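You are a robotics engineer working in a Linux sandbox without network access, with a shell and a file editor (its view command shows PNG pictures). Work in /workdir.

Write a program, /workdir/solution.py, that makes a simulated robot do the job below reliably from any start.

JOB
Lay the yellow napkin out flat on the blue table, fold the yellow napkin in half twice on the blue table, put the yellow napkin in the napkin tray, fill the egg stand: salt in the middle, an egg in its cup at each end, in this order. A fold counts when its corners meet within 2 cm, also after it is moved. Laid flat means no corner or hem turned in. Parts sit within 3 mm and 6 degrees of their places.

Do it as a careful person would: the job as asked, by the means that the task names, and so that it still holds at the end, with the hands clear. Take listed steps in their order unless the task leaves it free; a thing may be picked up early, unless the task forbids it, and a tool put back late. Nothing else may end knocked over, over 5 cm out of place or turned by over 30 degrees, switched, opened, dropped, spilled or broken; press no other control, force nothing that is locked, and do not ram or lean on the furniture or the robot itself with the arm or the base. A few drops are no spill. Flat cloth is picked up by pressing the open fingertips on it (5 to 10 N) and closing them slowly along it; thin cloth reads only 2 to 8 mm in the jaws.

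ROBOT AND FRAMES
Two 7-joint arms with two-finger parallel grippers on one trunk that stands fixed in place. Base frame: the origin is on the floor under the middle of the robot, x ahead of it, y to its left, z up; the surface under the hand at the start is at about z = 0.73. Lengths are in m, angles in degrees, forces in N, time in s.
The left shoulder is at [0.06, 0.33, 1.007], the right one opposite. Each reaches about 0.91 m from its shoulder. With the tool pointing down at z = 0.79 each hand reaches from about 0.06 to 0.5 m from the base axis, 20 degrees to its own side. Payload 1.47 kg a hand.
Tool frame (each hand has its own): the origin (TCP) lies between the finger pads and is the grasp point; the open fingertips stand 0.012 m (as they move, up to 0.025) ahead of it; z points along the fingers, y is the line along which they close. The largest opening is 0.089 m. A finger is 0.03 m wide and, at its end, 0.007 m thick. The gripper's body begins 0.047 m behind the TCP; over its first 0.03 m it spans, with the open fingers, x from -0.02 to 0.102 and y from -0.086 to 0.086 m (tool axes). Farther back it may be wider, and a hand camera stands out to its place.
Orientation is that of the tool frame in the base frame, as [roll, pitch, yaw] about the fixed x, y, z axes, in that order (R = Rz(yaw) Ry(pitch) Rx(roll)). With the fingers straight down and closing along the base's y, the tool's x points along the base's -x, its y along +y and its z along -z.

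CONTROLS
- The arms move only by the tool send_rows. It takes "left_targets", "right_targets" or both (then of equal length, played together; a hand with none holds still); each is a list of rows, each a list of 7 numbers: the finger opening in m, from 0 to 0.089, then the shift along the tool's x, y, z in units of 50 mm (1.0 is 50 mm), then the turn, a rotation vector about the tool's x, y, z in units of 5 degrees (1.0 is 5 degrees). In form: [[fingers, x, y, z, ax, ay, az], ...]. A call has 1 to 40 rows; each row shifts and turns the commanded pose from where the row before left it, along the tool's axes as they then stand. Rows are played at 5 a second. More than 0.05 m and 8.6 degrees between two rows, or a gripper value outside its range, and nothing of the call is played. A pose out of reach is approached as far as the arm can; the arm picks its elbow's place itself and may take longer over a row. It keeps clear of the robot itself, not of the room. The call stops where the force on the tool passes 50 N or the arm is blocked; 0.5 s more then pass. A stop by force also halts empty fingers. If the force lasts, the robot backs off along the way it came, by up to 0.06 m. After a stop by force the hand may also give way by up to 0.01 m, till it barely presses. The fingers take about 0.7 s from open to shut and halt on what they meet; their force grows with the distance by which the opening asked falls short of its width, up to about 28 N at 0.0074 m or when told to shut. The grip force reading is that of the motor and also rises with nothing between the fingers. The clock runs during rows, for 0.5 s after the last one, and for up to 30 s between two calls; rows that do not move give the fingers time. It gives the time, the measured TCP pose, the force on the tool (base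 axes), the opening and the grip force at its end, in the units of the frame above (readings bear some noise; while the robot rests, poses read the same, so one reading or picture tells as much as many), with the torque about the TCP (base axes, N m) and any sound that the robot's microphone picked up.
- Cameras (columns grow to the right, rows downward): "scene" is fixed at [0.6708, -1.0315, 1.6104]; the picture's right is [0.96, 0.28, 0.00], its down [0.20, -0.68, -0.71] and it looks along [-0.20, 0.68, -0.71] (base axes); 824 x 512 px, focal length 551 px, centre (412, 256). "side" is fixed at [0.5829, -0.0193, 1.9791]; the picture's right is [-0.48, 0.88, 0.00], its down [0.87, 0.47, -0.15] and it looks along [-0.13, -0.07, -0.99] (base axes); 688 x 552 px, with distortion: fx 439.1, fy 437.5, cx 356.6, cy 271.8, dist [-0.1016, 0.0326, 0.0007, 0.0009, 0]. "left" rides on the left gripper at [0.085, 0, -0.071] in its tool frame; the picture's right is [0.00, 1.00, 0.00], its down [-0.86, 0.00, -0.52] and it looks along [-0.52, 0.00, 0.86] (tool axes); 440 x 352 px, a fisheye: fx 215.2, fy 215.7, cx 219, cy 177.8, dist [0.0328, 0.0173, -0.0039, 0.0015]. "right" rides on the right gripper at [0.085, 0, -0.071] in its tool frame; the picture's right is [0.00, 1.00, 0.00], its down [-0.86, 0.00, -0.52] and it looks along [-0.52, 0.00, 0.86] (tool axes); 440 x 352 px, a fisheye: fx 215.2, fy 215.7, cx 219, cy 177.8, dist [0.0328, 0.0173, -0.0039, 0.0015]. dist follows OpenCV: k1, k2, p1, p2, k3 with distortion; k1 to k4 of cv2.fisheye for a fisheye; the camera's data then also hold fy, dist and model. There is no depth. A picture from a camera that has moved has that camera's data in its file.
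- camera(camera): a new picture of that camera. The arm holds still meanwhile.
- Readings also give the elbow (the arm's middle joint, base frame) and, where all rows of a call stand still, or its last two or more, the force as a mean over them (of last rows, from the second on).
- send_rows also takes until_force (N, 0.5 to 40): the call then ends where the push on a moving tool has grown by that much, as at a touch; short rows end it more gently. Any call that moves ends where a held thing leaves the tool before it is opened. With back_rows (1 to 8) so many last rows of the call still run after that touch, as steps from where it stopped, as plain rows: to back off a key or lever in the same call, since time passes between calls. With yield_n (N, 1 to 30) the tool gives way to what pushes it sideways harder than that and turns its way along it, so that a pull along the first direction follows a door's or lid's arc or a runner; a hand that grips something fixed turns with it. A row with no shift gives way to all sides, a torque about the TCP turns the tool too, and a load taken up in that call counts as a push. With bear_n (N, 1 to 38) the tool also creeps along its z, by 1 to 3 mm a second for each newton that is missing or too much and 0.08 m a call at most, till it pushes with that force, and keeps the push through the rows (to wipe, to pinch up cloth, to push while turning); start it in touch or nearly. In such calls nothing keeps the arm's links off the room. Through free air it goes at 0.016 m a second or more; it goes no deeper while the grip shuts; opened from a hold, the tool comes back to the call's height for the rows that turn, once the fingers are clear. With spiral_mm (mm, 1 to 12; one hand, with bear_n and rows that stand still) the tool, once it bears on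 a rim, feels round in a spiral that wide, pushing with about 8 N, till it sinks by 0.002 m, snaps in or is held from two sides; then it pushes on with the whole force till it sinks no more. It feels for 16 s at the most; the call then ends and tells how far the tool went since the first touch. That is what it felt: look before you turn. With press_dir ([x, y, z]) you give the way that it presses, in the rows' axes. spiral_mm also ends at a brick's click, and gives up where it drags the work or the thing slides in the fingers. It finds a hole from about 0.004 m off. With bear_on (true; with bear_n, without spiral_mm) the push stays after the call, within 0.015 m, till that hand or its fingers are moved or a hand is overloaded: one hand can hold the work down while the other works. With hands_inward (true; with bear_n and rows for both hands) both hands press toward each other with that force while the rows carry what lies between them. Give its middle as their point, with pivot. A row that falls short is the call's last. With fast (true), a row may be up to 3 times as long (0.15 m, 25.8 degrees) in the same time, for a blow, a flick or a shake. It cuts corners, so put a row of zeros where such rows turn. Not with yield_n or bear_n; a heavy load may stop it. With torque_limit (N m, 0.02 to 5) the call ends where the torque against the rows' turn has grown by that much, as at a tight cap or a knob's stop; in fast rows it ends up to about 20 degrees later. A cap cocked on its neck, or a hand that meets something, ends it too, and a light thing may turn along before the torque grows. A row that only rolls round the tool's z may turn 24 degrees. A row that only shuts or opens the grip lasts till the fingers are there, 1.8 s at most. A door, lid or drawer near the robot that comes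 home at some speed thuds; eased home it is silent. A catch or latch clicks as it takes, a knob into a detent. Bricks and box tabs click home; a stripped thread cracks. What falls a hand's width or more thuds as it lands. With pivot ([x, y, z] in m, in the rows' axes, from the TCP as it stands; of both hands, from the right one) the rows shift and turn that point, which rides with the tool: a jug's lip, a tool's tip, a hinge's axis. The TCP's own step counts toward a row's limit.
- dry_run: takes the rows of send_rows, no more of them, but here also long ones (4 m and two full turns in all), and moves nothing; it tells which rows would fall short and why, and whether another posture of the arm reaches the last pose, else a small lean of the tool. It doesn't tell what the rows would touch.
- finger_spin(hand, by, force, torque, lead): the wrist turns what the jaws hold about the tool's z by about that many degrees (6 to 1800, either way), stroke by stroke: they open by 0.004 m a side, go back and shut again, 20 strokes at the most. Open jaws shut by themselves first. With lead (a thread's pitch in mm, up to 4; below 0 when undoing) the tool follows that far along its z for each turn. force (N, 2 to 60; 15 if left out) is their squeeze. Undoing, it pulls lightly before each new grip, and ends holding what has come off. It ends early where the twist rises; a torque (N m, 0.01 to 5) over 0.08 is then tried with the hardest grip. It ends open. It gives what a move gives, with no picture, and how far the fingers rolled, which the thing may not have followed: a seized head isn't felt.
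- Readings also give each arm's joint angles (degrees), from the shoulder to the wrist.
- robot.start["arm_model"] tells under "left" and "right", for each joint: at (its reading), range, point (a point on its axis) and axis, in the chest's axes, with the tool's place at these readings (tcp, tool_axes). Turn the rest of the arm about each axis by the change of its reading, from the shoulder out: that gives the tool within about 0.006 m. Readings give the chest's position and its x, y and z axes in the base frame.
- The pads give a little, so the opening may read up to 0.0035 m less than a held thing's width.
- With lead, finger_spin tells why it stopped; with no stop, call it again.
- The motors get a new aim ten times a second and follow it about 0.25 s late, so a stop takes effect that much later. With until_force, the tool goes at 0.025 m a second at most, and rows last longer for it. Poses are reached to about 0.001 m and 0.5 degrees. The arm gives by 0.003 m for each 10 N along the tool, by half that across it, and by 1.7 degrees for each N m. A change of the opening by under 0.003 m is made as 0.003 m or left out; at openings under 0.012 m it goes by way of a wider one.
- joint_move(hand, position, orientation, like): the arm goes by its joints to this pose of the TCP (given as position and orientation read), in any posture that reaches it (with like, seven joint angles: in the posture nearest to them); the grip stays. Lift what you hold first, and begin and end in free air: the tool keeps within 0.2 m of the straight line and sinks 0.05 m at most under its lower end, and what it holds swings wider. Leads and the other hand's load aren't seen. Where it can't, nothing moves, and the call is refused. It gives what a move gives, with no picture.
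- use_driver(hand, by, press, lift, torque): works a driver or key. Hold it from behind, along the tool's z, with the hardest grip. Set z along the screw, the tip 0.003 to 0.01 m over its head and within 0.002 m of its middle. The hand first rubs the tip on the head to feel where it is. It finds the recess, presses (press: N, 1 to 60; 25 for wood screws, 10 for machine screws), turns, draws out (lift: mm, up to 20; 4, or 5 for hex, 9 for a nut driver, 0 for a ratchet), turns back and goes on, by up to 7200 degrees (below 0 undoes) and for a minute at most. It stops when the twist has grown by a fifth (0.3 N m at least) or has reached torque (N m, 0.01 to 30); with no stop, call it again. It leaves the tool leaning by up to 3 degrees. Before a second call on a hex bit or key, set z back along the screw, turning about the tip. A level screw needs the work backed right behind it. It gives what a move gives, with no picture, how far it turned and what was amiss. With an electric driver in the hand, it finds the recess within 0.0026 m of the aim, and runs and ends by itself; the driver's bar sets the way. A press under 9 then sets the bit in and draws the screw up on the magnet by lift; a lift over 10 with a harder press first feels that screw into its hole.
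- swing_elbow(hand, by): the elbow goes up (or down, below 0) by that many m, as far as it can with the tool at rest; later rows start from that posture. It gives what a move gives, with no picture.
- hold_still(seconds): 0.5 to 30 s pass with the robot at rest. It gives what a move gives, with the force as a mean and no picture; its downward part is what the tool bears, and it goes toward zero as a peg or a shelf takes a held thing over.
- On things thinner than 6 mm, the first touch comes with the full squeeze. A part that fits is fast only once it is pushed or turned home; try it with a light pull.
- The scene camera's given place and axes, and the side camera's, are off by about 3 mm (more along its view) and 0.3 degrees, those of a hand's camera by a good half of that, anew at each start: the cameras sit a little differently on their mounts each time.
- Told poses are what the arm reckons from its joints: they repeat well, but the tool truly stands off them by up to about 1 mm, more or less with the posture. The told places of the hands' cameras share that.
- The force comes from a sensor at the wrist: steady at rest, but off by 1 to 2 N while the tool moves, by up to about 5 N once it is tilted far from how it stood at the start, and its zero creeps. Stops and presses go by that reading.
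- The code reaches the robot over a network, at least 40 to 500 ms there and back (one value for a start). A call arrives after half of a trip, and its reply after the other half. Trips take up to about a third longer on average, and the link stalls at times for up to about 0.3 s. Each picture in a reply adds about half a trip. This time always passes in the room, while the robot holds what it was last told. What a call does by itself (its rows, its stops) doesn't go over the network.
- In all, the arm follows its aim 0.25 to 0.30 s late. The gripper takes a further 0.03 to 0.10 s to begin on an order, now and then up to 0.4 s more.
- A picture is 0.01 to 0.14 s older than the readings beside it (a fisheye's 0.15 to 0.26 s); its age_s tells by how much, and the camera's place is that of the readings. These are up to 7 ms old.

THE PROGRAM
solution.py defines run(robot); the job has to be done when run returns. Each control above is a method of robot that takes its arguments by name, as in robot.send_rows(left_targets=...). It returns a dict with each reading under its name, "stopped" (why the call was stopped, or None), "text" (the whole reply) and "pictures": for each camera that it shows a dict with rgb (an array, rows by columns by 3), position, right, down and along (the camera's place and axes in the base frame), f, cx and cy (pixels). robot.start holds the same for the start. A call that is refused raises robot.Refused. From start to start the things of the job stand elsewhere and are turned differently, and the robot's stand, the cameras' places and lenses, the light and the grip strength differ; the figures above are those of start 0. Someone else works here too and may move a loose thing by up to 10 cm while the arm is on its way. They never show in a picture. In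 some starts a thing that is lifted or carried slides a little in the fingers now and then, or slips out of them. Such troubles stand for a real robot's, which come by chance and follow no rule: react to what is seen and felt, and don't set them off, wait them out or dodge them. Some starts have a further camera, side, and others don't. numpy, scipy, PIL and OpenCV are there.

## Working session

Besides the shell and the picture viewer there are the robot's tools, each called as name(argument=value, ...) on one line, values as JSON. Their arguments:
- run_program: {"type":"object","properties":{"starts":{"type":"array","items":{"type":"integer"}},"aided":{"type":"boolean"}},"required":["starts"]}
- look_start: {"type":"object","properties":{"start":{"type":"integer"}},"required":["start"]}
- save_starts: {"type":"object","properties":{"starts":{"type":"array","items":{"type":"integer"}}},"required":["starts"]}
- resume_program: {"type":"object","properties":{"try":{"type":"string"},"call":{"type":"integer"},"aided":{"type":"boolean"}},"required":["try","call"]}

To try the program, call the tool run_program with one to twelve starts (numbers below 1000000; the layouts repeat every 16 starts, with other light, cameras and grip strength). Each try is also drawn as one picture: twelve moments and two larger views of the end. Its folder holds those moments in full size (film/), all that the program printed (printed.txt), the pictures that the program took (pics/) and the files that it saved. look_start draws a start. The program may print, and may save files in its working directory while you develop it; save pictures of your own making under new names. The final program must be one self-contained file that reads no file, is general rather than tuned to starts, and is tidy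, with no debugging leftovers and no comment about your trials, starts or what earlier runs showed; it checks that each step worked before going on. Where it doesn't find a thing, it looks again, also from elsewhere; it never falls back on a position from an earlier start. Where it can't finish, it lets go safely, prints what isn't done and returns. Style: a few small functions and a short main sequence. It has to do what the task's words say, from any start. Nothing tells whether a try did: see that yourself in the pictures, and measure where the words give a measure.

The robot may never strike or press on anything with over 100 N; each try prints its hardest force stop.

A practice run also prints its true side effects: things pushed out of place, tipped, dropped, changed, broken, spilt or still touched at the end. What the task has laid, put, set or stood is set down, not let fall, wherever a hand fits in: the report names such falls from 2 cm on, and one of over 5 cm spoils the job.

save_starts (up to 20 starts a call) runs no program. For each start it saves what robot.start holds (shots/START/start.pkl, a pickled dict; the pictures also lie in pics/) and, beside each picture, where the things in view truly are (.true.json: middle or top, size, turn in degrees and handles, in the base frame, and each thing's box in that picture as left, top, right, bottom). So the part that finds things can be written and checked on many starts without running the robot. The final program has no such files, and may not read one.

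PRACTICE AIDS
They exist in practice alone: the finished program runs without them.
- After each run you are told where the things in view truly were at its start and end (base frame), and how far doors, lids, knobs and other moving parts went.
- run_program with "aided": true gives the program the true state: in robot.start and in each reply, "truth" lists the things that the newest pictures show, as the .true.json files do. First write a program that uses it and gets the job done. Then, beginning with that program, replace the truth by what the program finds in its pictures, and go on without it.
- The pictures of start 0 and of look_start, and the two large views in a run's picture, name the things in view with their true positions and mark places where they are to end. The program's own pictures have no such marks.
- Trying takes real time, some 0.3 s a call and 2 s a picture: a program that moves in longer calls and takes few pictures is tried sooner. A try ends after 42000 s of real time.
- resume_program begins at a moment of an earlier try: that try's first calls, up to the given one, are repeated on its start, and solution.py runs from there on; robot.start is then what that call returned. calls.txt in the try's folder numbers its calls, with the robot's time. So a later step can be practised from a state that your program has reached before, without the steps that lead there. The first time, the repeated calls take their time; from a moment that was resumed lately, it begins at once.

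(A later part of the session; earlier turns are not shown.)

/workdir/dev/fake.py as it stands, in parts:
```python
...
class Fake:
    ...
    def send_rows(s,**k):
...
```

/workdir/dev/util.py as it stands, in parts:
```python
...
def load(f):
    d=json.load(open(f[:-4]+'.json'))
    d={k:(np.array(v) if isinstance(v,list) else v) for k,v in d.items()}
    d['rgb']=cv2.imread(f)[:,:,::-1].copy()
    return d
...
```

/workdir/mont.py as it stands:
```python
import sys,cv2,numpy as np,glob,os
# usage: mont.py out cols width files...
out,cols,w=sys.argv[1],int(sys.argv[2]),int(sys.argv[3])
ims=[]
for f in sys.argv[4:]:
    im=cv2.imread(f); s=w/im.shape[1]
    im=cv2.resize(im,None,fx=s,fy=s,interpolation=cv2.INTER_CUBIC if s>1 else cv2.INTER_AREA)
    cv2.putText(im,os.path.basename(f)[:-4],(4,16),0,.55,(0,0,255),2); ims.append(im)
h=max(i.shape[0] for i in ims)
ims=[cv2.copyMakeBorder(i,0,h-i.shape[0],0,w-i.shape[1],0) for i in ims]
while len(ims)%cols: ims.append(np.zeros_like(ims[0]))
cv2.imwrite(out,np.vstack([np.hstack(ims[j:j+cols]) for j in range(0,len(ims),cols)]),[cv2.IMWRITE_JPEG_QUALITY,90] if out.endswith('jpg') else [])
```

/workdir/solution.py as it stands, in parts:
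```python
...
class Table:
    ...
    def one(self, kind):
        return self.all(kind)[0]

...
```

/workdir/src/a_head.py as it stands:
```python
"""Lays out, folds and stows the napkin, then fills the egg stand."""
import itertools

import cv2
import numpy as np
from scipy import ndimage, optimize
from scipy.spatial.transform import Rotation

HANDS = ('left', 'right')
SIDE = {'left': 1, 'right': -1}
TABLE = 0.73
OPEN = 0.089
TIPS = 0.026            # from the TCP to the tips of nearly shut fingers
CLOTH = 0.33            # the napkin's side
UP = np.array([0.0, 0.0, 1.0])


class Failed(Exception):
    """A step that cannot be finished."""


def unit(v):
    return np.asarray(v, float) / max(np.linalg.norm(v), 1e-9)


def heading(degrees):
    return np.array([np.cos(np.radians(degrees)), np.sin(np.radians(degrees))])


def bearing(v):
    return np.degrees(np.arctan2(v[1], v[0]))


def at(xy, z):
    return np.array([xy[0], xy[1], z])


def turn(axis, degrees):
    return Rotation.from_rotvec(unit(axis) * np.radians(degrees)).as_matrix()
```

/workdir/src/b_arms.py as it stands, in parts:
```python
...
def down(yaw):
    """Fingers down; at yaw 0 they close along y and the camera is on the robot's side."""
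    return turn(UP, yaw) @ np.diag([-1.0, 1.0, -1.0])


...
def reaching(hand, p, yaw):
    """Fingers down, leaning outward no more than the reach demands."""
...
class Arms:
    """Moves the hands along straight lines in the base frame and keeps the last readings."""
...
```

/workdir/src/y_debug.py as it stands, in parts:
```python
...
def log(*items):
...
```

run_program(starts=[0,1,3,4,10,12], aided=true)

```text
start 0: the program ran to its end; ended at 204 s after 68 calls; force stops 1, the hardest at 50 N; side effects: none; picture: runs/005_start0/film.png
truly, at the start (base frame, m): yellow napkin middle [0.49, -0.239, 0.754], its own corners [[0.557, -0.243, 0.731], [0.499, -0.328, 0.733], [0.45, -0.306, 0.731], [0.51, -0.154, 0.731]], 19% lying open; blue table top [0.551, -0.215, 0.73], turned -90.0 degrees; tray top [0.43, -0.536, 0.736], turned -84.0 degrees; egg cup middle [0.474, 0.206, 0.753], turned -118.0 degrees; boiled egg middle [0.346, 0.148, 0.762], turned -98.0 degrees; egg cup middle [0.442, -0.053, 0.753], turned 177.0 degrees; boiled egg middle [0.454, 0.088, 0.758], turned -89.0 degrees; salt shaker middle [0.361, -0.059, 0.76], turned 162.0 degrees; pulp egg holder middle [0.341, 0.111, 0.74], turned -98.0 degrees; egg stand middle [0.565, 0.12, 0.74], turned -90.0 degrees; napkin tray middle [0.43, -0.536, 0.744], turned -84.0 degrees
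truly, at the end (base frame, m): yellow napkin middle [0.489, -0.229, 0.745], its own corners [[0.394, -0.197, 0.734], [0.576, -0.398, 0.74], [0.582, -0.196, 0.731], [0.345, -0.114, 0.733]], 36% lying open; blue table top [0.551, -0.215, 0.73], turned -90.0 degrees; tray top [0.43, -0.536, 0.736], turned -84.0 degrees; egg cup middle [0.474, 0.206, 0.753], turned -118.0 degrees; boiled egg middle [0.346, 0.148, 0.762], turned -98.0 degrees; egg cup middle [0.388, 0.231, 0.753], turned 177.0 degrees; boiled egg middle [0.454, 0.088, 0.758], turned -89.0 degrees; salt shaker middle [0.659, 0.231, 0.76], turned 162.0 degrees; pulp egg holder middle [0.341, 0.111, 0.74], turned -98.0 degrees; radio tuning knob middle [0.599, 0.531, 0.956], turned to 0.0 degrees (shut 0.0, open 270.0); radio volume knob middle [0.599, 0.578, 0.956], turned to 0.0 degrees (shut 0.0, open 270.0); egg stand middle [0.568, 0.119, 0.74], turned -89.0 degrees
truly, parts that move: radio tuning knob turns from 0 (shut) to 270 (open) degrees: 0 at the start, 0 to 0 on the way, 0 at the end; radio volume knob turns from 0 (shut) to 270 (open) degrees: 0 at the start, 0 to 0 on the way, 0 at the end; terrace window handle turns from 0 (shut) to 90 (open) degrees: 0 at the start, 0 to 0 on the way, 0 at the end; coaster drawer slides from 0 (shut) to 328 (open) mm: 0 at the start, 0 to 0 on the way, 0 at the end

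start 1: the program ran to its end; ended at 158 s after 61 calls; force stops 0; side effects: none; picture: runs/005_start1/film.png
truly, at the start (base frame, m): yellow napkin middle [0.66, -0.182, 0.751], its own corners [[0.703, -0.204, 0.731], [0.646, -0.265, 0.731], [0.611, -0.209, 0.768], [0.715, -0.07, 0.731]], 21% lying open; blue table top [0.651, -0.165, 0.73], turned -90.0 degrees; tray top [0.56, -0.497, 0.736], turned -75.0 degrees; egg cup middle [0.543, 0.257, 0.753], turned 40.0 degrees; boiled egg middle [0.379, 0.292, 0.75], turned -137.0 degrees; egg cup middle [0.585, 0.114, 0.753], turned -8.0 degrees; boiled egg middle [0.453, 0.145, 0.762], turned -89.0 degrees; salt shaker middle [0.634, 0.031, 0.76], turned 63.0 degrees; pulp egg holder middle [0.453, 0.182, 0.74], turned -89.0 degrees; egg stand middle [0.665, 0.17, 0.74], turned -90.0 degrees
truly, at the end (base frame, m): yellow napkin middle [0.573, -0.174, 0.74], its own corners [[0.432, -0.02, 0.732], [0.569, -0.077, 0.748], [0.761, -0.26, 0.738], [0.537, -0.128, 0.74]], 36% lying open; blue table top [0.651, -0.165, 0.73], turned -90.0 degrees; tray top [0.56, -0.497, 0.736], turned -75.0 degrees; egg cup middle [0.543, 0.257, 0.753], turned 40.0 degrees; boiled egg middle [0.379, 0.292, 0.75], turned -137.0 degrees; egg cup middle [0.585, 0.114, 0.753], turned -8.0 degrees; boiled egg middle [0.453, 0.145, 0.762], turned -89.0 degrees; salt shaker middle [0.533, 0.187, 0.76], turned 63.0 degrees; pulp egg holder middle [0.453, 0.182, 0.74], turned -89.0 degrees
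truly, parts that move: terrace window handle turns from 0 (shut) to 90 (open) degrees: 0 at the start, 0 to 0 on the way, 0 at the end; coaster drawer slides from 0 (shut) to 328 (open) mm: 0 at the start, 0 to 0 on the way, 0 at the end; radio tuning knob turns from 0 (shut) to 270 (open) degrees: 0 at the start, 0 to 0 on the way, 0 at the end

start 3: the program ran to its end; ended at 169 s after 66 calls; force stops 1, the hardest at 50 N; side effects: none; picture: runs/005_start3/film.png
truly, at the start (base frame, m): yellow napkin middle [0.527, -0.235, 0.749], its own corners [[0.6, -0.24, 0.731], [0.586, -0.324, 0.734], [0.511, -0.295, 0.731], [0.529, -0.136, 0.731]], 23% lying open; blue table top [0.601, -0.215, 0.73], turned -90.0 degrees; tray top [0.605, -0.518, 0.736], turned -95.0 degrees; egg cup middle [0.522, 0.104, 0.753], turned -3.0 degrees; boiled egg middle [0.345, 0.152, 0.758], turned 54.0 degrees; egg cup middle [0.594, -0.033, 0.753], turned 9.0 degrees; boiled egg middle [0.422, -0.063, 0.758], turned -116.0 degrees; salt shaker middle [0.435, 0.258, 0.76], turned 151.0 degrees; pulp egg holder middle [0.4, 0.12, 0.74], turned -90.0 degrees; egg stand middle [0.615, 0.12, 0.74], turned -90.0 degrees
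truly, at the end (base frame, m): yellow napkin middle [0.558, -0.167, 0.736], its own corners [[0.654, -0.347, 0.745], [0.428, -0.215, 0.743], [0.451, -0.071, 0.731], [0.509, -0.211, 0.731]], 47% lying open; blue table top [0.601, -0.215, 0.73], turned -90.0 degrees; tray top [0.625, -0.516, 0.736], turned -95.0 degrees; egg cup middle [0.522, 0.104, 0.753], turned -3.0 degrees; boiled egg middle [0.345, 0.152, 0.758], turned 54.0 degrees; egg cup middle [0.496, 0.187, 0.753], turned 8.0 degrees; boiled egg middle [0.403, 0.081, 0.762], turned -116.0 degrees; salt shaker middle [0.435, 0.258, 0.76], turned 151.0 degrees; pulp egg holder middle [0.402, 0.118, 0.74], turned -89.0 degrees; radio tuning knob middle [0.649, 0.531, 0.956], turned to 0.0 degrees (shut 0.0, open 270.0)
truly, parts that move: radio tuning knob turns from 0 (shut) to 270 (open) degrees: 0 at the start, 0 to 0 on the way, 0 at the end; terrace window handle turns from 0 (shut) to 90 (open) degrees: 0 at the start, 0 to 0 on the way, 0 at the end; coaster drawer slides from 0 (shut) to 328 (open) mm: 0 at the start, 0 to 0 on the way, 0 at the end; radio volume knob turns from 0 (shut) to 270 (open) degrees: 0 at the start, 0 to 0 on the way, 0 at the end

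start 4: the program crashed; ended at 209 s after 68 calls; force stops 2, the hardest at 50 N; side effects: es napkin on the floor; picture: runs/005_start4/film.png
truly, at the start (base frame, m): yellow napkin middle [0.632, -0.195, 0.751], its own corners [[0.671, -0.238, 0.731], [0.616, -0.306, 0.732], [0.579, -0.185, 0.731], [0.68, -0.11, 0.731]], 18% lying open; blue table top [0.701, -0.165, 0.73], turned -90.0 degrees; tray top [0.714, -0.423, 0.736], turned -76.0 degrees; egg cup middle [0.56, 0.301, 0.753], turned -84.0 degrees; boiled egg middle [0.482, 0.296, 0.758], turned -25.0 degrees; egg cup middle [0.555, 0.047, 0.753], turned -51.0 degrees; boiled egg middle [0.476, -0.036, 0.758], turned 89.0 degrees; salt shaker middle [0.631, 0.272, 0.76], turned -178.0 degrees; pulp egg holder middle [0.5, 0.17, 0.74], turned -90.0 degrees
truly, at the end (base frame, m): yellow napkin middle [0.394, 0.033, 0.012], its own corners [[0.465, 0.018, 0.001], [0.43, 0.092, 0.002], [0.33, 0.049, 0.028], [0.284, -0.039, 0.001]], 26% lying open; blue table top [0.701, -0.165, 0.73], turned -90.0 degrees; tray top [0.716, -0.422, 0.736], turned -76.0 degrees; egg cup middle [0.56, 0.301, 0.753], turned -84.0 degrees; boiled egg middle [0.482, 0.296, 0.758], turned -25.0 degrees; egg cup middle [0.599, 0.157, 0.753], turned -52.0 degrees; boiled egg middle [0.501, 0.135, 0.762], turned 88.0 degrees; salt shaker middle [0.631, 0.272, 0.76], turned -178.0 degrees; pulp egg holder middle [0.5, 0.171, 0.74], turned -90.0 degrees; egg stand middle [0.712, 0.171, 0.74], turned -91.0 degrees
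truly, parts that move: terrace window handle turns from 0 (shut) to 90 (open) degrees: 0 at the start, 0 to 0 on the way, 0 at the end; radio tuning knob turns from 0 (shut) to 270 (open) degrees: 0 at the start, 0 to 0 on the way, 0 at the end
Traceback (most recent call last):
  File "solution.py", line 733, in run
    lay_out(arms, patch, table.spot(0.23, 0.52))
    ~~~~~~~^^^^^^^^^^^^^^^^^^^^^^^^^^^^^^^^^^^^^
  File "solution.py", line 667, in lay_out
    view_napkin(arms, xy)
    ~~~~~~~~~~~^^^^^^^^^^
  File "solution.py", line 560, in view_napkin
    ring = trace(view, napkin_mask(view))
  File "solution.py", line 212, in trace
    ring = max(cv2.findContours(mask.astype(np.uint8), cv2.RETR_EXTERNAL, cv2.CHAIN_APPROX_NONE)[0], key=len)
ValueError: max() iterable argument is empty

start 10: the program ran to its end; ended at 148 s after 52 calls; force stops 1, the hardest at 50 N; side effects: none; picture: runs/005_start10/film.png
truly, at the start (base frame, m): yellow napkin middle [0.613, -0.121, 0.754], its own corners [[0.644, -0.15, 0.731], [0.582, -0.214, 0.731], [0.576, -0.161, 0.757], [0.643, 0.006, 0.732]], 17% lying open; blue table top [0.651, -0.165, 0.73], turned -90.0 degrees; tray top [0.63, -0.507, 0.736], turned -95.0 degrees; egg cup middle [0.584, 0.235, 0.753], turned -3.0 degrees; boiled egg middle [0.5, 0.274, 0.758], turned -174.0 degrees; egg cup middle [0.589, 0.133, 0.753], turned 89.0 degrees; boiled egg middle [0.442, 0.044, 0.762], turned -106.0 degrees; salt shaker middle [0.464, 0.184, 0.76], turned -172.0 degrees; pulp egg holder middle [0.453, 0.08, 0.74], turned -106.0 degrees; egg stand middle [0.665, 0.17, 0.74], turned -90.0 degrees; napkin tray middle [0.63, -0.507, 0.744], turned -95.0 degrees; radio tuning knob middle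 [0.699, 0.581, 0.956], turned to 0.0 degrees (shut 0.0, open 270.0)
truly, at the end (base frame, m): yellow napkin middle [0.655, -0.263, 0.739], its own corners [[0.701, -0.293, 0.75], [0.744, -0.202, 0.731], [0.498, -0.147, 0.734], [0.61, -0.226, 0.733]], 34% lying open; blue table top [0.651, -0.165, 0.73], turned -90.0 degrees; tray top [0.641, -0.493, 0.736], turned -95.0 degrees; egg cup middle [0.584, 0.235, 0.753], turned -3.0 degrees; boiled egg middle [0.5, 0.274, 0.758], turned -174.0 degrees; egg cup middle [0.589, 0.133, 0.753], turned 89.0 degrees; boiled egg middle [0.444, 0.047, 0.762], turned -106.0 degrees; salt shaker middle [0.464, 0.184, 0.76], turned -172.0 degrees; pulp egg holder middle [0.455, 0.082, 0.74], turned -106.0 degrees
truly, parts that move: radio tuning knob turns from 0 (shut) to 270 (open) degrees: 0 at the start, 0 to 0 on the way, 0 at the end; terrace window handle turns from 0 (shut) to 90 (open) degrees: 0 at the start, 0 to 0 on the way, 0 at the end

start 12: the program ran to its end; ended at 155 s after 59 calls; force stops 1, the hardest at 50 N; side effects: none; picture: runs/005_start12/film.png
truly, at the start (base frame, m): yellow napkin middle [0.696, -0.058, 0.748], its own corners [[0.765, -0.05, 0.731], [0.751, -0.138, 0.738], [0.677, -0.128, 0.738], [0.694, 0.047, 0.731]], 20% lying open; blue table top [0.701, -0.065, 0.73], turned -90.0 degrees; tray top [0.678, -0.331, 0.736], turned -109.0 degrees; egg cup middle [0.597, 0.397, 0.753], turned 177.0 degrees; boiled egg middle [0.516, 0.381, 0.758], turned -133.0 degrees; egg cup middle [0.755, 0.12, 0.753], turned 128.0 degrees; boiled egg middle [0.442, 0.225, 0.758], turned -25.0 degrees; salt shaker middle [0.603, 0.241, 0.76], turned 26.0 degrees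; pulp egg holder middle [0.5, 0.27, 0.74], turned -90.0 degrees; napkin tray middle [0.678, -0.331, 0.744], turned -109.0 degrees
truly, at the end (base frame, m): yellow napkin middle [0.563, 0.175, 0.747], its own corners [[0.744, 0.24, 0.758], [0.487, 0.252, 0.775], [0.572, 0.202, 0.749], [0.468, 0.227, 0.795]], 27% lying open; blue table top [0.701, -0.065, 0.73], turned -90.0 degrees; tray top [0.696, -0.307, 0.736], turned -111.0 degrees; egg cup middle [0.597, 0.397, 0.753], turned 177.0 degrees; boiled egg middle [0.516, 0.381, 0.758], turned -133.0 degrees; egg cup middle [0.614, 0.32, 0.753], turned 128.0 degrees; boiled egg middle [0.463, 0.216, 0.757], turned -22.0 degrees; salt shaker middle [0.603, 0.241, 0.76], turned 26.0 degrees; pulp egg holder middle [0.506, 0.269, 0.74], turned -85.0 degrees
truly, parts that move: terrace window handle turns from 0 (shut) to 90 (open) degrees: 0 at the start, 0 to 0 on the way, 0 at the end; coaster drawer slides from 0 (shut) to 328 (open) mm: 0 at the start, 0 to 0 on the way, 0 at the end; radio tuning knob turns from 0 (shut) to 270 (open) degrees: 0 at the start, 0 to 0 on the way, 0 at the end; radio volume knob turns from 0 (shut) to 270 (open) degrees: 0 at the start, 0 to 0 on the way, 0 at the end
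```

```bash
cd /workdir && ls runs/005_start0 runs/005_start0/* | head -70 | tr '\n' ' '; echo; cut -c1-210 $(find runs/005_start0 -name log.txt)
```

```text
runs/005_start0/calls.txt runs/005_start0/film.png runs/005_start0/log.txt runs/005_start0/nap_03.png runs/005_start0/nap_04.png runs/005_start0/nap_05.png runs/005_start0/nap_06.png runs/005_start0/nap_07.png runs/005_start0/nap_08.png runs/005_start0/printed.txt runs/005_start0/solution.py runs/005_start0/thing_01.png runs/005_start0/thing_02.png  runs/005_start0: calls.txt film film.png log.txt nap_03.png nap_04.png nap_05.png nap_06.png nap_07.png nap_08.png pics printed.txt solution.py thing_01.png thing_02.png  runs/005_start0/film: 00_0s.png 01_21s.png 02_36s.png 03_58s.png 04_71s.png 05_87s.png 06_101s.png 07_122s.png 08_145s.png 09_169s.png 10_188s.png 11_204s.png  runs/005_start0/pics: 000_left.json 000_left.png 000_right.json 000_right.png 000_scene.json 000_scene.png 000_side.json 000_side.png 002_left.json 002_left.png 005_left.json 005_left.png 006_right.json 006_right.png 009_left.json 009_left.png 018_left.json 018_left.png 027_right.json 027_right.png 035_scene.json 035_scene.png 040_right.json 040_right.png 
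   5.2 patch [0.453, -0.188] 0 [0.049, 0.068, 0.049]
  12.3 seen 1 cup [0.4408, -0.0518]  1 0.803 err [-1.2, 1.2]
  17.2 picked cup 0.052 16.600 [0.2, -0.1, -0.1]
  22.7 set stopped in row 5 (left hand): the force on the tool changed by as much as was asked; the commanded pose now lies on the row's line, as far along as the tool got [-0.0007, 0.0003, -0.0003] [0.1, 0.0, 
  27.4 seen 2 salt [0.3592, -0.0569]  9 0.824 err [-1.8, 2.1]
  31.9 picked salt 0.031 18.500 [-0.6, 0.1, 0.0]
  37.9 set stopped in row 6 (left hand): the force on the tool changed by as much as was asked; the commanded pose now lies on the row's line, as far along as the tool got [0.0, -0.0003, 0.0001] [-0.3, 0.0, 0.0
  43.3 view 3 own=[[0.557, -0.243, 0.731], [0.499, -0.328, 0.733], [0.45, -0.306, 0.731], [0.51, -0.154, 0.731]] top=0.807 open=0.19
  43.3 state 0 area 0.194 length 0.220 hem False
  57.5 pinch [('right', [0.496, -0.132, 0.757], 0, -9, 0.0036, [0.5, 0.0, 5.6])]
  63.5 hung None 0.003 own=[[0.373, -0.038, 0.873], [0.352, -0.003, 0.814], [0.298, -0.084, 1.011], [0.333, -0.079, 1.17]] top=1.203 open=0.12
  68.8 trailed None [-0.0001, 0.0016, -0.0009]
  73.7 view 4 own=[[0.48, -0.139, 0.731], [0.418, -0.05, 0.731], [0.589, -0.289, 0.732], [0.634, -0.324, 0.731]] top=0.761 open=0.47
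  73.7 state 1 area 0.501 length 0.392 hem True
  87.0 pinch [('left', [0.412, -0.053, 0.756], 1, 143, 0.002, [-1.0, -0.7, 5.8]), ('right', [0.674, -0.249, 0.756], 1, -37, 0.002, [-1.8, -0.9, 7.3])]
  91.2 lifted None [0.002, 0.002]
  93.4 stretched stopped in row 6 (right hand): the force on the tool changed by as much as was asked; the commanded pose now lies on the row's line, as far along as the tool go 0.356 [0.002, 0.002] [[0.2, -2.6
  93.4 hung own=[[0.251, -0.093, 0.834], [0.268, -0.011, 1.078], [0.28, -0.32, 1.002], [0.267, -0.384, 0.909]] top=1.108 open=0.1
  98.8 laid None [[0.7, -0.5, 0.0], [-0.2, 0.3, 1.0]]
 104.2 view 5 own=[[0.354, -0.082, 0.731], [0.621, -0.012, 0.733], [0.543, -0.326, 0.731], [0.438, -0.392, 0.739]] top=0.751 open=0.75
 104.2 state 2 area 0.793 length 0.436 hem True
 121.9 pinch [('left', [0.636, -0.023, 0.757], 0, 14, 0.0088, [0.5, -1.0, 5.9]), ('right', [0.365, -0.087, 0.756], 0, -166, 0.0024, [-0.7, 0.3, 6.8])]
 123.7 lifted stopped in row 4 (left hand): the held thing left the tool; the commanded pose is now the measured one [0.0, 0.0024]
 144.5 stretched None 0.459 [0.0, 0.0024] [[0.1, 0.1, -0.2], [0.4, 0.1, -0.1]]
 144.5 hung own=[[0.27, -0.428, 1.077], [0.245, -0.467, 0.8], [0.382, -0.371, 0.733], [0.246, -0.461, 0.782]] top=1.089 open=0.15
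 150.2 laid stopped in row 19 (left hand): the force on the tool passed its limit at 50 N (the readings are from after the stop); the commanded pose is now the measured one [[0.5, -0.5, 0.1], [0.7, 0.7, 0.0]]
 155.4 view 6 own=[[0.594, -0.428, 0.734], [0.327, -0.418, 0.731], [0.448, -0.361, 0.731], [0.312, -0.401, 0.731]] top=0.771 open=0.26
 155.4 state 3 area 0.292 length 0.324 hem False
 164.5 pinch [('right', [0.3, -0.37, 0.757], 0, -90, 0.0, [0.6, 0.1, 6.4])]
 168.8 hung None 0.000 own=[[0.593, -0.403, 0.736], [0.308, -0.423, 0.731], [0.447, -0.361, 0.731], [0.296, -0.405, 0.731]] top=0.758 open=0.27
 174.0 trailed None [-0.0025, -0.0005, -0.0011]
 178.9 view 7 own=[[0.593, -0.403, 0.736], [0.308, -0.423, 0.731], [0.447, -0.361, 0.731], [0.296, -0.405, 0.731]] top=0.758 open=0.27
 178.9 state 4 area 0.285 length 0.324 hem False
 188.3 pinch [('right', [0.295, -0.348, 0.759], 0, -97, 0.0032, [-0.6, 0.0, 10.0])]
 192.6 hung None 0.002 own=[[0.297, -0.085, 0.857], [0.279, -0.031, 1.172], [0.326, 0.007, 0.971], [0.272, -0.019, 0.81]] top=1.195 open=0.11
 197.8 trailed None [-0.0002, 0.0006, -0.0022]
 202.8 view 8 own=[[0.394, -0.197, 0.734], [0.576, -0.398, 0.74], [0.582, -0.196, 0.731], [0.345, -0.114, 0.733]] top=0.774 open=0.36
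```

```bash
cd /workdir
python3 mont.py v/m.jpg 6 320 $(for s in 0 1 3 4 10 12; do ls runs/005_start$s/nap_*.png; [ $s = 4 ] && ls runs/005_start4/film/11*; done)
```

```text
(no output)
```

View /workdir/v/m.jpg

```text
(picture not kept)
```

```bash
cd /workdir && for s in 1 3 4 10 12; do echo "== $s"; grep -v -e ' view ' runs/005_start$s/log.txt | sed -e 's/own=.*//' -e 's/the force on the tool changed by as much.*[to] \(\[\|0\)/TOUCH \1/' -e 's/; the commanded pose[a-z ,'"'"']*//' -e 's/stopped in //' -e 's/ (the readings are from after the stop)//' | cut -c1-170; done
```

```text
== 1
   4.6 patch [0.549, -0.135] 0 [0.045, 0.09, 0.05]
  11.1 seen 1 salt [0.6339, 0.0288]  7 0.842 err [-0.1, -2.2]
  14.8 picked salt 0.031 17.800 [0.3, 0.1, -0.3]
  19.6 set row 6 (left hand): TOUCH [-0.0002, 0.0001, 0.0007] [0.1, 0.1, 0.3]
  24.6 state 0 area 0.236 length 0.247 hem False
  34.3 pinch [('left', [0.646, -0.04, 0.88], 7, -3, 0.0, [-0.1, 0.0, 0.0])]
  35.3 hung None 0.000 
  38.3 trailed None [-0.0304, -0.0242, 0.058]
  43.3 state 1 area 0.240 length 0.246 hem False
  56.5 pinch [('right', [0.624, -0.28, 0.756], 0, -29, 0.0032, [-1.0, -0.2, 6.9])]
  61.7 hung None 0.002 
  66.7 trailed None [-0.002, -0.0002, -0.0012]
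  71.1 state 2 area 0.339 length 0.327 hem False
  79.1 pinch [('right', [0.468, -0.137, 0.757], 0, -112, 0.0016, [-0.5, -0.7, 6.2])]
  82.9 hung None 0.002 
  87.9 trailed None [0.0013, 0.001, -0.0006]
  92.3 state 3 area 0.286 length 0.311 hem False
 105.1 pinch [('right', [0.526, -0.089, 0.758], 0, -134, 0.0023, [0.2, -0.3, 6.2])]
 108.9 hung None 0.002 
 114.5 trailed None [-0.0009, 0.0006, -0.0002]
 120.6 state 4 area 0.379 length 0.419 hem True
 126.8 pinch [('left', [0.447, -0.11, 0.895], 0, 154, 0.0, [0.3, -0.1, 0.1]), ('right', [0.713, -0.28, 0.881], 0, -26, 0.0, [-0.1, 0.0, -0.1])]
 127.8 lifted None [0.0, 0.0]
 147.4 stretched None 0.461 [0.0, 0.0] [[0.3, -0.3, 0.2], [0.0, 0.1, -0.3]]
 147.4 hung 
 152.9 laid row 18 (left hand): the arm was blocked (forearm on something outside)[[0.1, -0.3, -0.2], [0.1, 0.1, 0.1]]
== 3
   4.7 patch [0.501, -0.182] 0 [0.038, 0.071, 0.036]
  10.9 seen 1 egg [0.4235, -0.0631]  1 0.987 err [1.5, -0.1]
  15.3 picked egg 0.042 8.300 [0.4, 0.0, 0.4]
  19.8 set row 6 (left hand): TOUCH [0.0008, -0.0001, 0.0002] [0.4, -0.3, 0.5]
  23.5 seen 2 cup [0.5964, -0.0314]  5 0.795 err [2.4, 1.6]
  27.6 picked cup 0.050 16.500 [-0.7, 0.3, 2.4]
  32.3 set row 6 (left hand): TOUCH [0.0004, 0.0004, 0.0013] [0.0, -0.1, 0.3]
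  37.3 state 0 area 0.228 length 0.245 hem False
  45.4 pinch [('right', [0.474, -0.123, 0.756], 1, -157, 0.0025, [-0.1, 0.2, 6.3])]
  49.1 hung None 0.003 
  53.8 trailed None [0.0005, -0.0002, -0.0005]
  58.7 state 1 area 0.363 length 0.343 hem True
  67.0 pinch [('left', [0.577, -0.117, 0.757], 0, 112, 0.0021, [-0.5, 1.3, 6.8]), ('right', [0.672, -0.359, 0.754], 0, -68, 0.0, [-1.4, -0.3, 5.1])]
  70.9 lifted None [0.0021, 0.0]
  76.8 stretched None 0.459 [0.0021, 0.0] [[0.0, 0.0, -0.1], [0.1, 0.3, 0.0]]
  76.8 hung 
  81.7 laid row 19 (left hand): the force on the tool passed its limit at 50 N[[0.1, -0.1, 1.1], [0.2, 0.0, 1.2]]
  88.0 state 2 area 0.259 length 0.366 hem False
  96.0 pinch [('right', [0.311, 0.014, 0.756], 0, -93, 0.0015, [1.4, 0.2, 4.2])]
 100.4 hung None 0.002 
 105.0 trailed None [-0.0014, 0.0003, -0.0015]
 109.1 state 3 area 0.460 length 0.457 hem False
 126.1 pinch [('left', [0.439, -0.058, 0.756], 0, 128, 0.0025, [0.0, 0.0, 4.7]), ('right', [0.671, -0.348, 0.756], 0, -52, 0.0021, [0.2, 1.5, 6.6])]
 130.4 lifted None [0.0025, 0.0021]
 132.8 stretched row 9 (left hand): TOUCH 0.431 [0.0025, 0.0021] [[1.5, -2.1, 0.1], [-1.2, 2.2, 0.0]]
 132.8 hung 
 137.8 laid None [[0.7, -1.1, 0.3], [-0.8, 1.3, 0.0]]
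 143.1 state 4 area 0.409 length 0.470 hem False
 156.7 pinch [('right', [0.388, 0.001, 0.756], 0, -148, 0.0084, [-0.2, -0.3, 6.0])]
 160.2 hung None 0.002 
 164.7 trailed None [0.0023, 0.0016, 0.0008]
== 4
   4.5 patch [0.593, -0.1036] 0 [0.014, 0.046, 0.016]
  11.3 seen 1 egg [0.475, -0.0363]  3 0.986 err [-1.0, -0.3]
  16.3 picked egg 0.041 8.100 [-0.3, 0.2, 0.2]
  21.0 set row 6 (left hand): TOUCH [0.0, -0.0005, 0.0003] [0.1, 0.0, 0.4]
  24.4 seen 2 cup [0.5543, 0.0468]  4 0.827 err [-0.7, -0.2]
  28.6 picked cup 0.052 16.900 [0.0, 0.0, 0.2]
  33.3 set row 6 (left hand): TOUCH [0.0008, -0.0001, 0.0001] [0.0, 0.5, 0.2]
  38.4 state 0 area 0.198 length 0.245 hem False
  53.6 pinch [('left', [0.697, -0.092, 0.759], 15, 148, 0.0024, [-0.8, -0.2, 6.3])]
  57.6 hung None 0.002 
  62.9 trailed None [0.0026, 0.0008, 0.0037]
  67.9 state 1 area 0.555 length 0.405 hem False
  80.9 pinch [('left', [0.762, 0.068, 0.757], 10, 50, 0.0, [-1.1, 0.5, 5.8]), ('right', [0.542, -0.197, 0.756], 0, -130, 0.0084, [-1.0, 0.2, 7.7])]
  82.4 lifted row 3 (right hand): the held thing left the tool[0.0, 0.0]
 100.8 stretched None 0.460 [0.0, 0.0] [[-0.2, 0.1, -0.3], [0.4, -0.1, 0.0]]
 100.8 hung 
 105.8 laid None [[0.2, 0.5, 1.5], [0.6, -0.2, -0.1]]
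 111.3 state 2 area 0.532 length 0.393 hem True
 119.6 pinch [('left', [0.751, 0.072, 0.772], 8, 67, 0.0, [-0.2, 0.0, -0.1]), ('right', [0.63, -0.229, 0.756], 0, -113, 0.0019, [0.2, 0.2, 5.3])]
 124.1 lifted None [0.0, 0.0019]
 128.7 stretched None 0.460 [0.0, 0.0019] [[-0.2, 0.3, -0.1], [0.1, 0.2, -0.2]]
 128.7 hung 
 133.8 laid row 19 (left hand): the force on the tool passed its limit at 50 N[[-0.1, -0.3, 2.7], [0.2, -0.7, -1.4]]
 139.2 state 3 area 0.437 length 0.378 hem False
 152.1 pinch [('right', [0.456, -0.174, 0.756], 0, -132, 0.0008, [0.2, 0.4, 4.7])]
 155.6 hung None 0.000 
 161.0 trailed None [0.0015, 0.0009, 0.0007]
 166.2 state 4 area 0.472 length 0.392 hem False
 179.8 pinch [('left', [0.453, -0.246, 0.756], 0, 158, 0.0019, [-0.7, 0.5, 6.0]), ('right', [0.753, -0.367, 0.759], 0, -22, 0.0, [0.2, -0.6, 6.1])]
 181.3 lifted row 3 (right hand): the held thing left the tool[0.0019, 0.0]
 198.0 stretched None 0.461 [0.0019, 0.0] [[-0.3, -0.4, -0.6], [0.3, -0.1, -0.1]]
 198.0 hung 
 203.1 laid row 19 (right hand): the force on the tool passed its limit at 50 N[[-0.1, 2.1, -1.8], [0.4, -0.3, 0.8]]
== 10
   5.0 patch [0.549, -0.184] 0 [0.088, 0.028, 0.028]
  12.1 state 0 area 0.187 length 0.242 hem False
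  26.0 pinch [('right', [0.62, -0.004, 0.756], 0, -3, 0.0024, [-0.2, -0.7, 5.9])]
  31.8 hung None 0.002 
  36.4 trailed None [0.0026, 0.0009, 0.0002]
  41.0 state 1 area 0.362 length 0.328 hem False
  49.8 pinch [('right', [0.497, -0.122, 0.758], 0, -144, 0.0028, [-0.3, 0.0, 5.8])]
  53.6 hung None 0.002 
  58.5 trailed None [0.0003, 0.0007, 0.0005]
  63.0 state 2 area 0.314 length 0.337 hem True
  72.5 pinch [('left', [0.491, -0.145, 0.756], 1, 135, 0.0091, [0.1, 1.3, 6.3]), ('right', [0.708, -0.365, 0.782], 0, -45, 0.0, [-0.5, -0.2, 4.4])]
  77.2 lifted None [0.0021, 0.0]
  82.0 stretched None 0.461 [0.0021, 0.0] [[-0.2, 0.0, -0.5], [-0.1, 0.2, 0.0]]
  82.0 hung 
  87.2 laid None [[-0.2, 0.4, 0.0], [-0.4, 0.2, 2.2]]
  94.0 state 3 area 0.268 length 0.354 hem False
 106.7 pinch [('right', [0.397, -0.024, 0.757], 0, -80, 0.0038, [0.2, -0.5, 6.3])]
 110.7 hung None 0.003 
 116.3 trailed None [-0.0003, -0.0001, 0.0002]
 121.5 state 4 area 0.373 length 0.334 hem False
 127.8 pinch [('left', [0.582, -0.162, 0.759], 2, 121, 0.0403, [-0.1, 0.0, -0.1]), ('right', [0.72, -0.387, 0.766], 1, -59, 0.0423, [-1.4, 0.0, 2.8])]
 132.2 lifted None [0.0403, 0.0395]
 138.0 stretched None 0.461 [0.0403, 0.0395] [[-0.3, 0.0, -0.2], [0.2, 0.2, 0.1]]
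 138.0 hung 
 143.1 laid row 19 (right hand): the force on the tool passed its limit at 50 N[[0.7, 1.0, -0.2], [0.6, -0.5, 0.8]]
== 12
   4.3 patch [0.591, -0.002] 0 [0.009, 0.042, 0.005]
  10.7 seen 1 cup [0.7536, 0.1168]  8 0.802 err [-1.4, -3.2]
  14.6 picked cup 0.052 26.900 [-0.1, -0.1, -0.1]
  19.3 set row 6 (left hand): TOUCH [-0.0002, -0.002, 0.0018] [0.3, 0.0, 0.3]
  23.7 state 0 area 0.208 length 0.229 hem False
  38.1 pinch [('left', [0.68, 0.054, 0.755], 1, 6, 0.0027, [0.6, 0.1, 5.6])]
  44.2 hung None 0.003 
  48.4 trailed None [0.0001, -0.0021, 0.0013]
  53.7 state 1 area 0.359 length 0.342 hem True
  71.2 pinch [('left', [0.781, 0.15, 0.755], 9, 70, 0.0027, [-1.5, 0.2, 5.8]), ('right', [0.672, -0.137, 0.756], 0, -110, 0.0023, [0.4, 0.3, 5.2])]
  75.1 lifted None [0.0027, 0.0021]
  77.8 stretched row 11 (left hand): TOUCH 0.378 [0.0027, 0.0021] [[-0.1, -2.4, -0.3], [0.2, 2.3, -0.1]]
  77.8 hung 
  82.7 laid row 19 (left hand): the force on the tool passed its limit at 50 N[[0.3, -1.2, 0.4], [-0.8, 1.5, -1.3]]
  87.1 state 2 area 0.624 length 0.359 hem True
  94.8 pinch [('left', [0.498, 0.002, 0.755], 0, 139, 0.0021, [0.7, 0.7, 5.5]), ('right', [0.724, -0.196, 0.782], 0, -41, 0.0, [-0.1, -0.6, 4.4])]
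  99.1 lifted None [0.0021, 0.0]
 103.2 stretched None 0.459 [0.0021, 0.0] [[0.1, 0.1, -0.6], [0.2, 0.2, 0.0]]
 103.2 hung 
 108.4 laid None [[-5.0, 1.2, 18.8], [-0.3, -0.6, -0.1]]
 114.4 state 3 area 0.044 length 0.133 hem False
 121.0 pinch [('right', [0.525, 0.076, 0.915], 0, -113, 0.0, [0.1, 0.0, 0.1])]
 121.8 hung None 0.000 
 125.7 trailed None [0.0006, 0.0012, 0.0005]
 130.5 state 4 area 0.176 length 0.241 hem False
 140.2 pinch [('left', [0.425, 0.259, 0.755], 0, 43, 0.0, [-2.3, 0.4, 6.9])]
 145.7 hung None 0.000 
 150.3 trailed None [-0.0014, 0.0021, -0.0009]
```

```bash
cd /workdir && sed -n '18,24p;52,56p' runs/005_start1/calls.txt | cut -c1-420; which gcc g++ cc clang; python3 -c "
import pickle;s=pickle.load(open('shots/0/start.pkl','rb'));print(s.keys());print(s['text'][:600]);import json;print(json.dumps(s['arm_model']))"
```

```text
18 35.3 s send_rows
19 35.6 s camera
20 38.3 s send_rows
21 39.9 s send_rows
22 43.3 s send_rows
23 43.5 s camera
24 44.9 s send_rows
52 126.8 s send_rows
53 127.8 s send_rows
54 136.6 s send_rows
55 145.4 s send_rows
56 147.4 s send_rows
dict_keys(['stopped', 'text', 'time', 'left_position', 'left_orientation', 'left_force', 'left_torque', 'left_width', 'left_grasp_force', 'left_joint angles', 'left_elbow', 'right_position', 'right_orientation', 'right_force', 'right_torque', 'right_width', 'right_grasp_force', 'right_joint angles', 'right_elbow', 'chest position', 'chest axes', 'pictures', 'arm_model'])
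time: 0.0
left_position: [0.3893, 0.0448, 1.0674]
left_orientation: [180.0, 0.0, 179.9]
left_force: [0.0, 0.0, 0.0]
left_torque: [0.0, 0.0, 0.0]
left_width: 0.0888
left_grasp_force: 0.0
left_joint angles: [32.7, -8.6, 7.5, 109.7, 1.1, 78.9, -140.1]
left_elbow: [0.0629, 0.3201, 1.304]
right_position: [0.3637, -0.2852, 1.0806]
right_orientation: [-180.0, 0.1, 180.0]
right_force: [0.0, 0.0, 0.0]
right_torque: [0.0, 0.0, 0.0]
right_width: 0.0888
right_grasp_force: 0.1
right_joint angles: [58.2, -42.8, -32.8, 127.3, -21.6, 90.5, -147.4]
right_elbow: [-0.0039, -0.4869, 1.2519]
chest position: [-0.0,
{"left": {"at": [32.68, -8.58, 7.55, 109.67, 1.13, 78.89, -140.11], "range": [[-175.0, 175.0], [-116.0, 118.0], [-175.0, 175.0], [-3.0, 181.0], [-175.0, 175.0], [-95.0, 178.0], [-175.0, 175.0]], "point": [[0.06, 0.33, 0.0], [0.06, 0.33, 0.0], [0.0232, 0.3536, 0.2897], [0.0628, 0.32, 0.2975], [0.331, 0.0936, 0.3072], [0.331, 0.0936, 0.3072], [0.3892, 0.0449, 0.2101]], "axis": [[0.0, 0.0, -1.0], [0.5399, 0.8417, 0.0], [0.1256, -0.0805, -0.9888], [0.6446, 0.7643, 0.0196], [-0.7524, 0.6296, 0.1936], [0.6418, 0.7669, 0.0002], [0.0006, -0.0008, 1.0]], "slides": [false, false, false, false, false, false, false], "tcp": [0.3892, 0.045, 0.0603], "tool_axes": [[-1.0, 0.0006, 0.0006], [0.0006, 1.0, 0.0008], [-0.0006, 0.0008, -1.0]]}, "right": {"at": [58.19, -42.79, -32.82, 127.27, -21.63, 90.51, -147.43], "range": [[-175.0, 175.0], [-116.0, 118.0], [-175.0, 175.0], [-3.0, 181.0], [-175.0, 175.0], [-95.0, 178.0], [-175.0, 175.0]], "point": [[0.06, -0.33, 0.0], [0.06, -0.33, 0.0], [-0.0449, -0.4991, 0.215], [-0.0037, -0.4866, 0.245], [0.2995, -0.3263, 0.3204], [0.2995, -0.3263, 0.3204], [0.3636, -0.2853, 0.2235]], "axis": [[0.0, 0.0, 1.0], [-0.8498, 0.5271, 0.0], [-0.3581, -0.5773, 0.7339], [-0.5045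, 0.781, 0.3682], [0.8421, 0.5393, 0.0099], [-0.5393, 0.8421, -0.0005], [0.0011, 0.0001, -1.0]], "slides": [false, false, false, false, false, false, false], "tcp": [0.3638, -0.2853, 0.0737], "tool_axes": [[-1.0, -0.0012, -0.0011], [-0.0012, 1.0, 0.0001], [0.0011, 0.0001, -1.0]]}}which: no gcc in (/usr/local/sbin:/usr/local/bin:/usr/sbin:/usr/bin:/sbin:/bin)
which: no g++ in (/usr/local/sbin:/usr/local/bin:/usr/sbin:/usr/bin:/sbin:/bin)
which: no cc in (/usr/local/sbin:/usr/local/bin:/usr/sbin:/usr/bin:/sbin:/bin)
which: no clang in (/usr/local/sbin:/usr/local/bin:/usr/sbin:/usr/bin:/sbin:/bin)
```

```bash
cd /workdir && python3 mont.py v/m.jpg 3 600 runs/005_start0/nap_05.png runs/005_start4/nap_04.png runs/005_start12/nap_04.png runs/005_start3/nap_08.png runs/005_start1/nap_06.png runs/005_start12/nap_03.png
```

```text
(no output)
```

View /workdir/v/m.jpg

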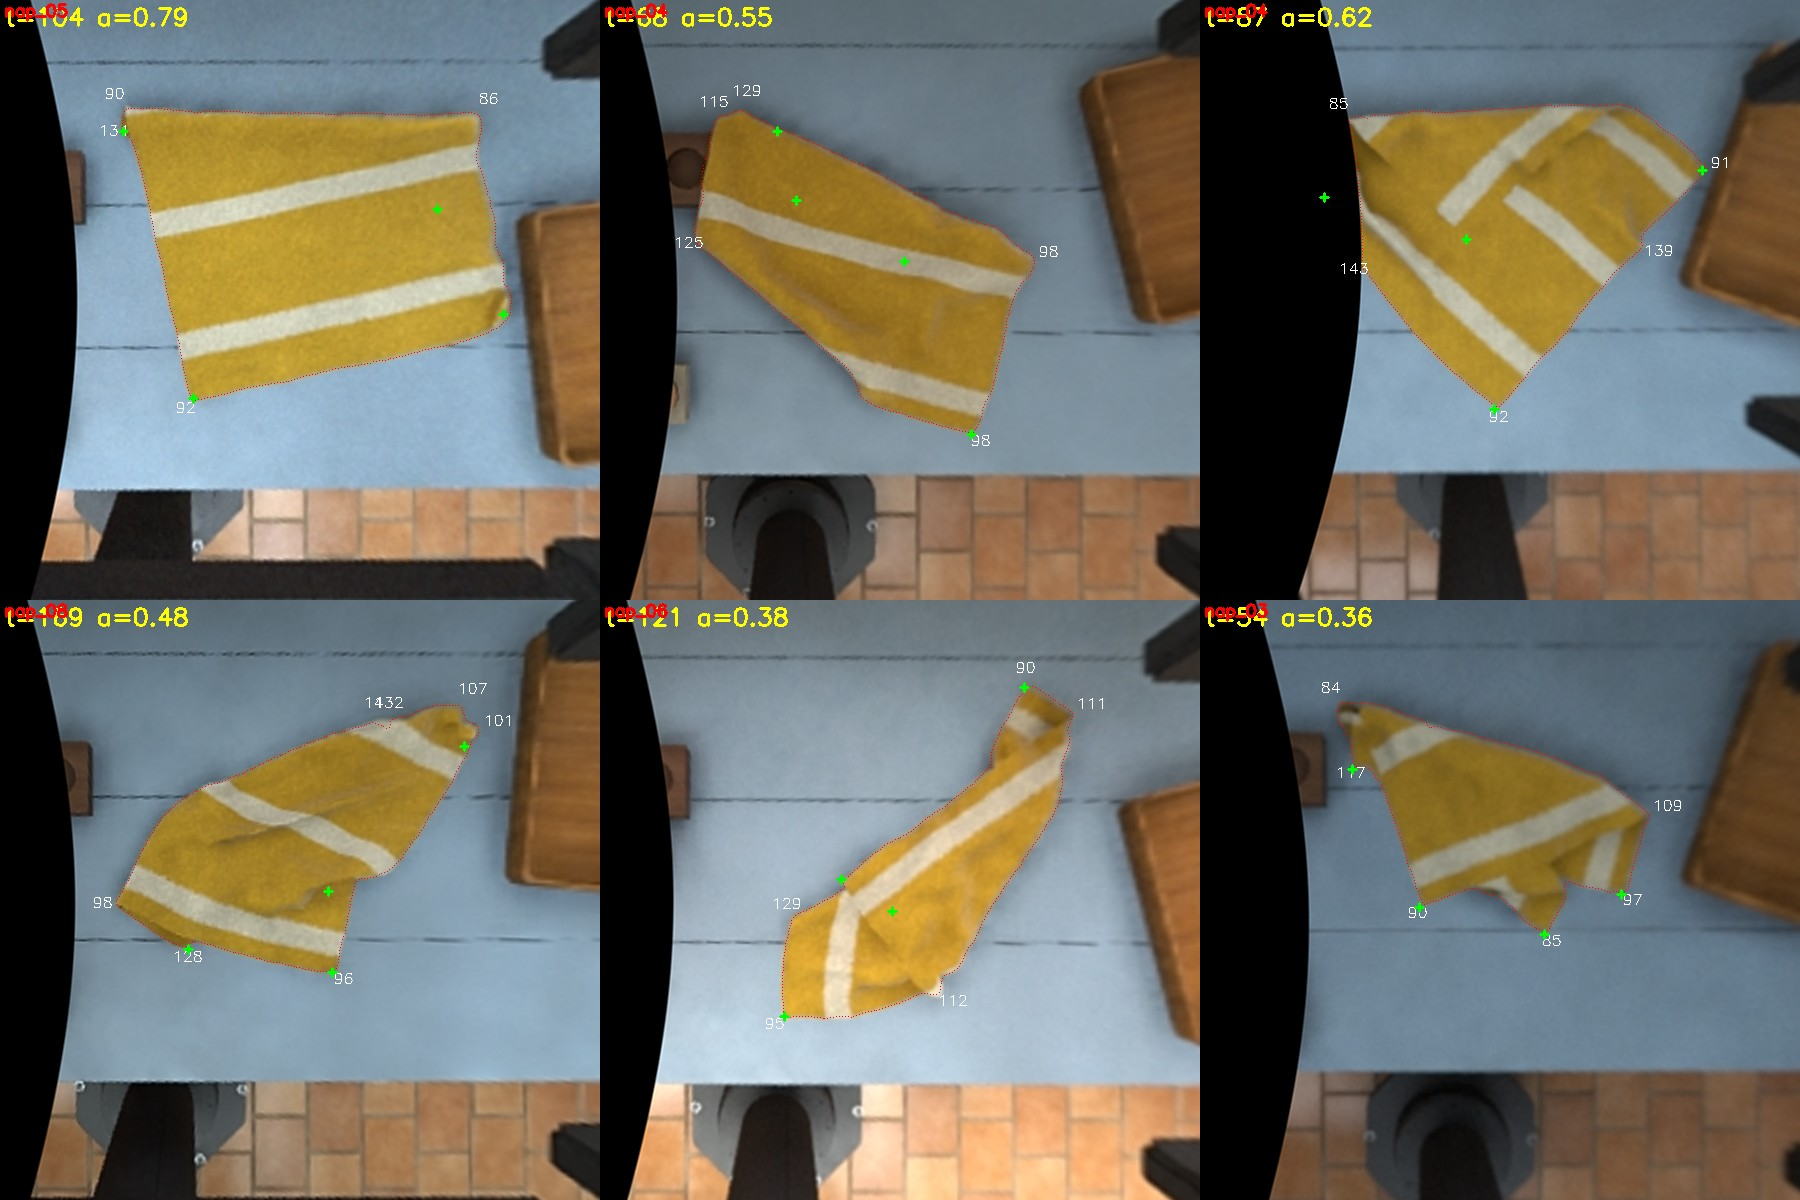

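```bash
cd /workdir
cat src/a_head.py src/b_arms.py > solution.py && cat >> solution.py <<'E'


def run(robot):
    arms = Arms(robot)
    f = open('log.txt', 'w')
    t0 = arms.state['time']
    rows = arms.rows([{'left': ((0.42, 0.08, 0.98), down(260), 0.04), 'right': ((0.42, -0.33, 0.98), down(-260), 0.04)}], 0.048)
    merged = {h: [[r[i][0]] + np.sum([x[1:] for x in r[i:i + 3]], 0).tolist() for i in range(0, len(r), 3)] for h, r in rows.items()}
    arms.state.update(robot.send_rows(left_targets=merged['left'], right_targets=merged['right'], fast=True))
    arms.grip = {h: 0.04 for h in HANDS}
    f.write(f"{len(merged['left'])} rows\n" + arms.state['text'] + '\n')
    first = True
    for centre in ((0.40, -0.18), (0.60, -0.18), (0.72, -0.10), (0.60, 0.0)):
        for slant in (-80, -45, 0, 45, 80):
            for tilt in (0, 15):
                for span in (0.32, 0.18, 0.14, 0.10, 0.07):
                    line = heading(slant + 90)
                    legs = []
                    for z, s in ((0.88, max(span, 0.25)), (0.757, span)):
                        leg = {}
                        for h in HANDS:
                            p = at(centre + SIDE[h] * line * s / 2, z)
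                            axes = turn(at(heading(slant), 0), -SIDE[h] * tilt) @ reaching(h, p, slant + 270 * SIDE[h])
                            leg[h] = (p, axes, 0.04)
                        legs.append(leg)
                    rows = arms.rows(legs, 0.048)
                    r = robot.dry_run(left_targets=rows['left'][:40], right_targets=rows['right'][:40])
                    if first:
                        f.write(repr({k: v for k, v in r.items() if k != 'text'})[:600] + '\n')
                        first = False
                    f.write(f"{centre} slant {slant} tilt {tilt} span {span} n={len(rows['left'])}: {r['text']!r}\n")
                    if 'short' in r['text'] and 'No row' not in r['text'] and span < 0.15:
                        break
    f.close()
E
python3 -c "import solution"
```

```text
(no output)
```

run_program(starts=[0])

```text
start 0: the program ran to its end; ended at 83 s after 177 calls; force stops 0; side effects: none; picture: runs/006_start0/film.png
truly, at the start (base frame, m): yellow napkin middle [0.49, -0.239, 0.754], its own corners [[0.557, -0.243, 0.731], [0.499, -0.328, 0.733], [0.45, -0.306, 0.731], [0.51, -0.154, 0.731]], 19% lying open; blue table top [0.551, -0.215, 0.73], turned -90.0 degrees; tray top [0.43, -0.536, 0.736], turned -84.0 degrees; egg cup middle [0.474, 0.206, 0.753], turned -118.0 degrees; boiled egg middle [0.346, 0.148, 0.762], turned -98.0 degrees; egg cup middle [0.442, -0.053, 0.753], turned 177.0 degrees; boiled egg middle [0.454, 0.088, 0.758], turned -89.0 degrees; salt shaker middle [0.361, -0.059, 0.76], turned 162.0 degrees; pulp egg holder middle [0.341, 0.111, 0.74], turned -98.0 degrees; egg stand middle [0.565, 0.12, 0.74], turned -90.0 degrees; napkin tray middle [0.43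, -0.536, 0.744], turned -84.0 degrees
truly, at the end (base frame, m): yellow napkin middle [0.49, -0.239, 0.754], its own corners [[0.557, -0.243, 0.731], [0.499, -0.328, 0.733], [0.45, -0.306, 0.731], [0.51, -0.154, 0.731]], 19% lying open; blue table top [0.551, -0.215, 0.73], turned -90.0 degrees; tray top [0.43, -0.536, 0.736], turned -84.0 degrees; egg cup middle [0.474, 0.206, 0.753], turned -118.0 degrees; boiled egg middle [0.346, 0.148, 0.762], turned -98.0 degrees; egg cup middle [0.442, -0.053, 0.753], turned 177.0 degrees; boiled egg middle [0.454, 0.088, 0.758], turned -89.0 degrees; salt shaker middle [0.361, -0.059, 0.76], turned 162.0 degrees; pulp egg holder middle [0.341, 0.111, 0.74], turned -98.0 degrees; egg stand middle [0.565, 0.12, 0.74], turned -90.0 degrees; napkin tray middle [0.43, -0.536, 0.744], turned -84.0 degrees
```

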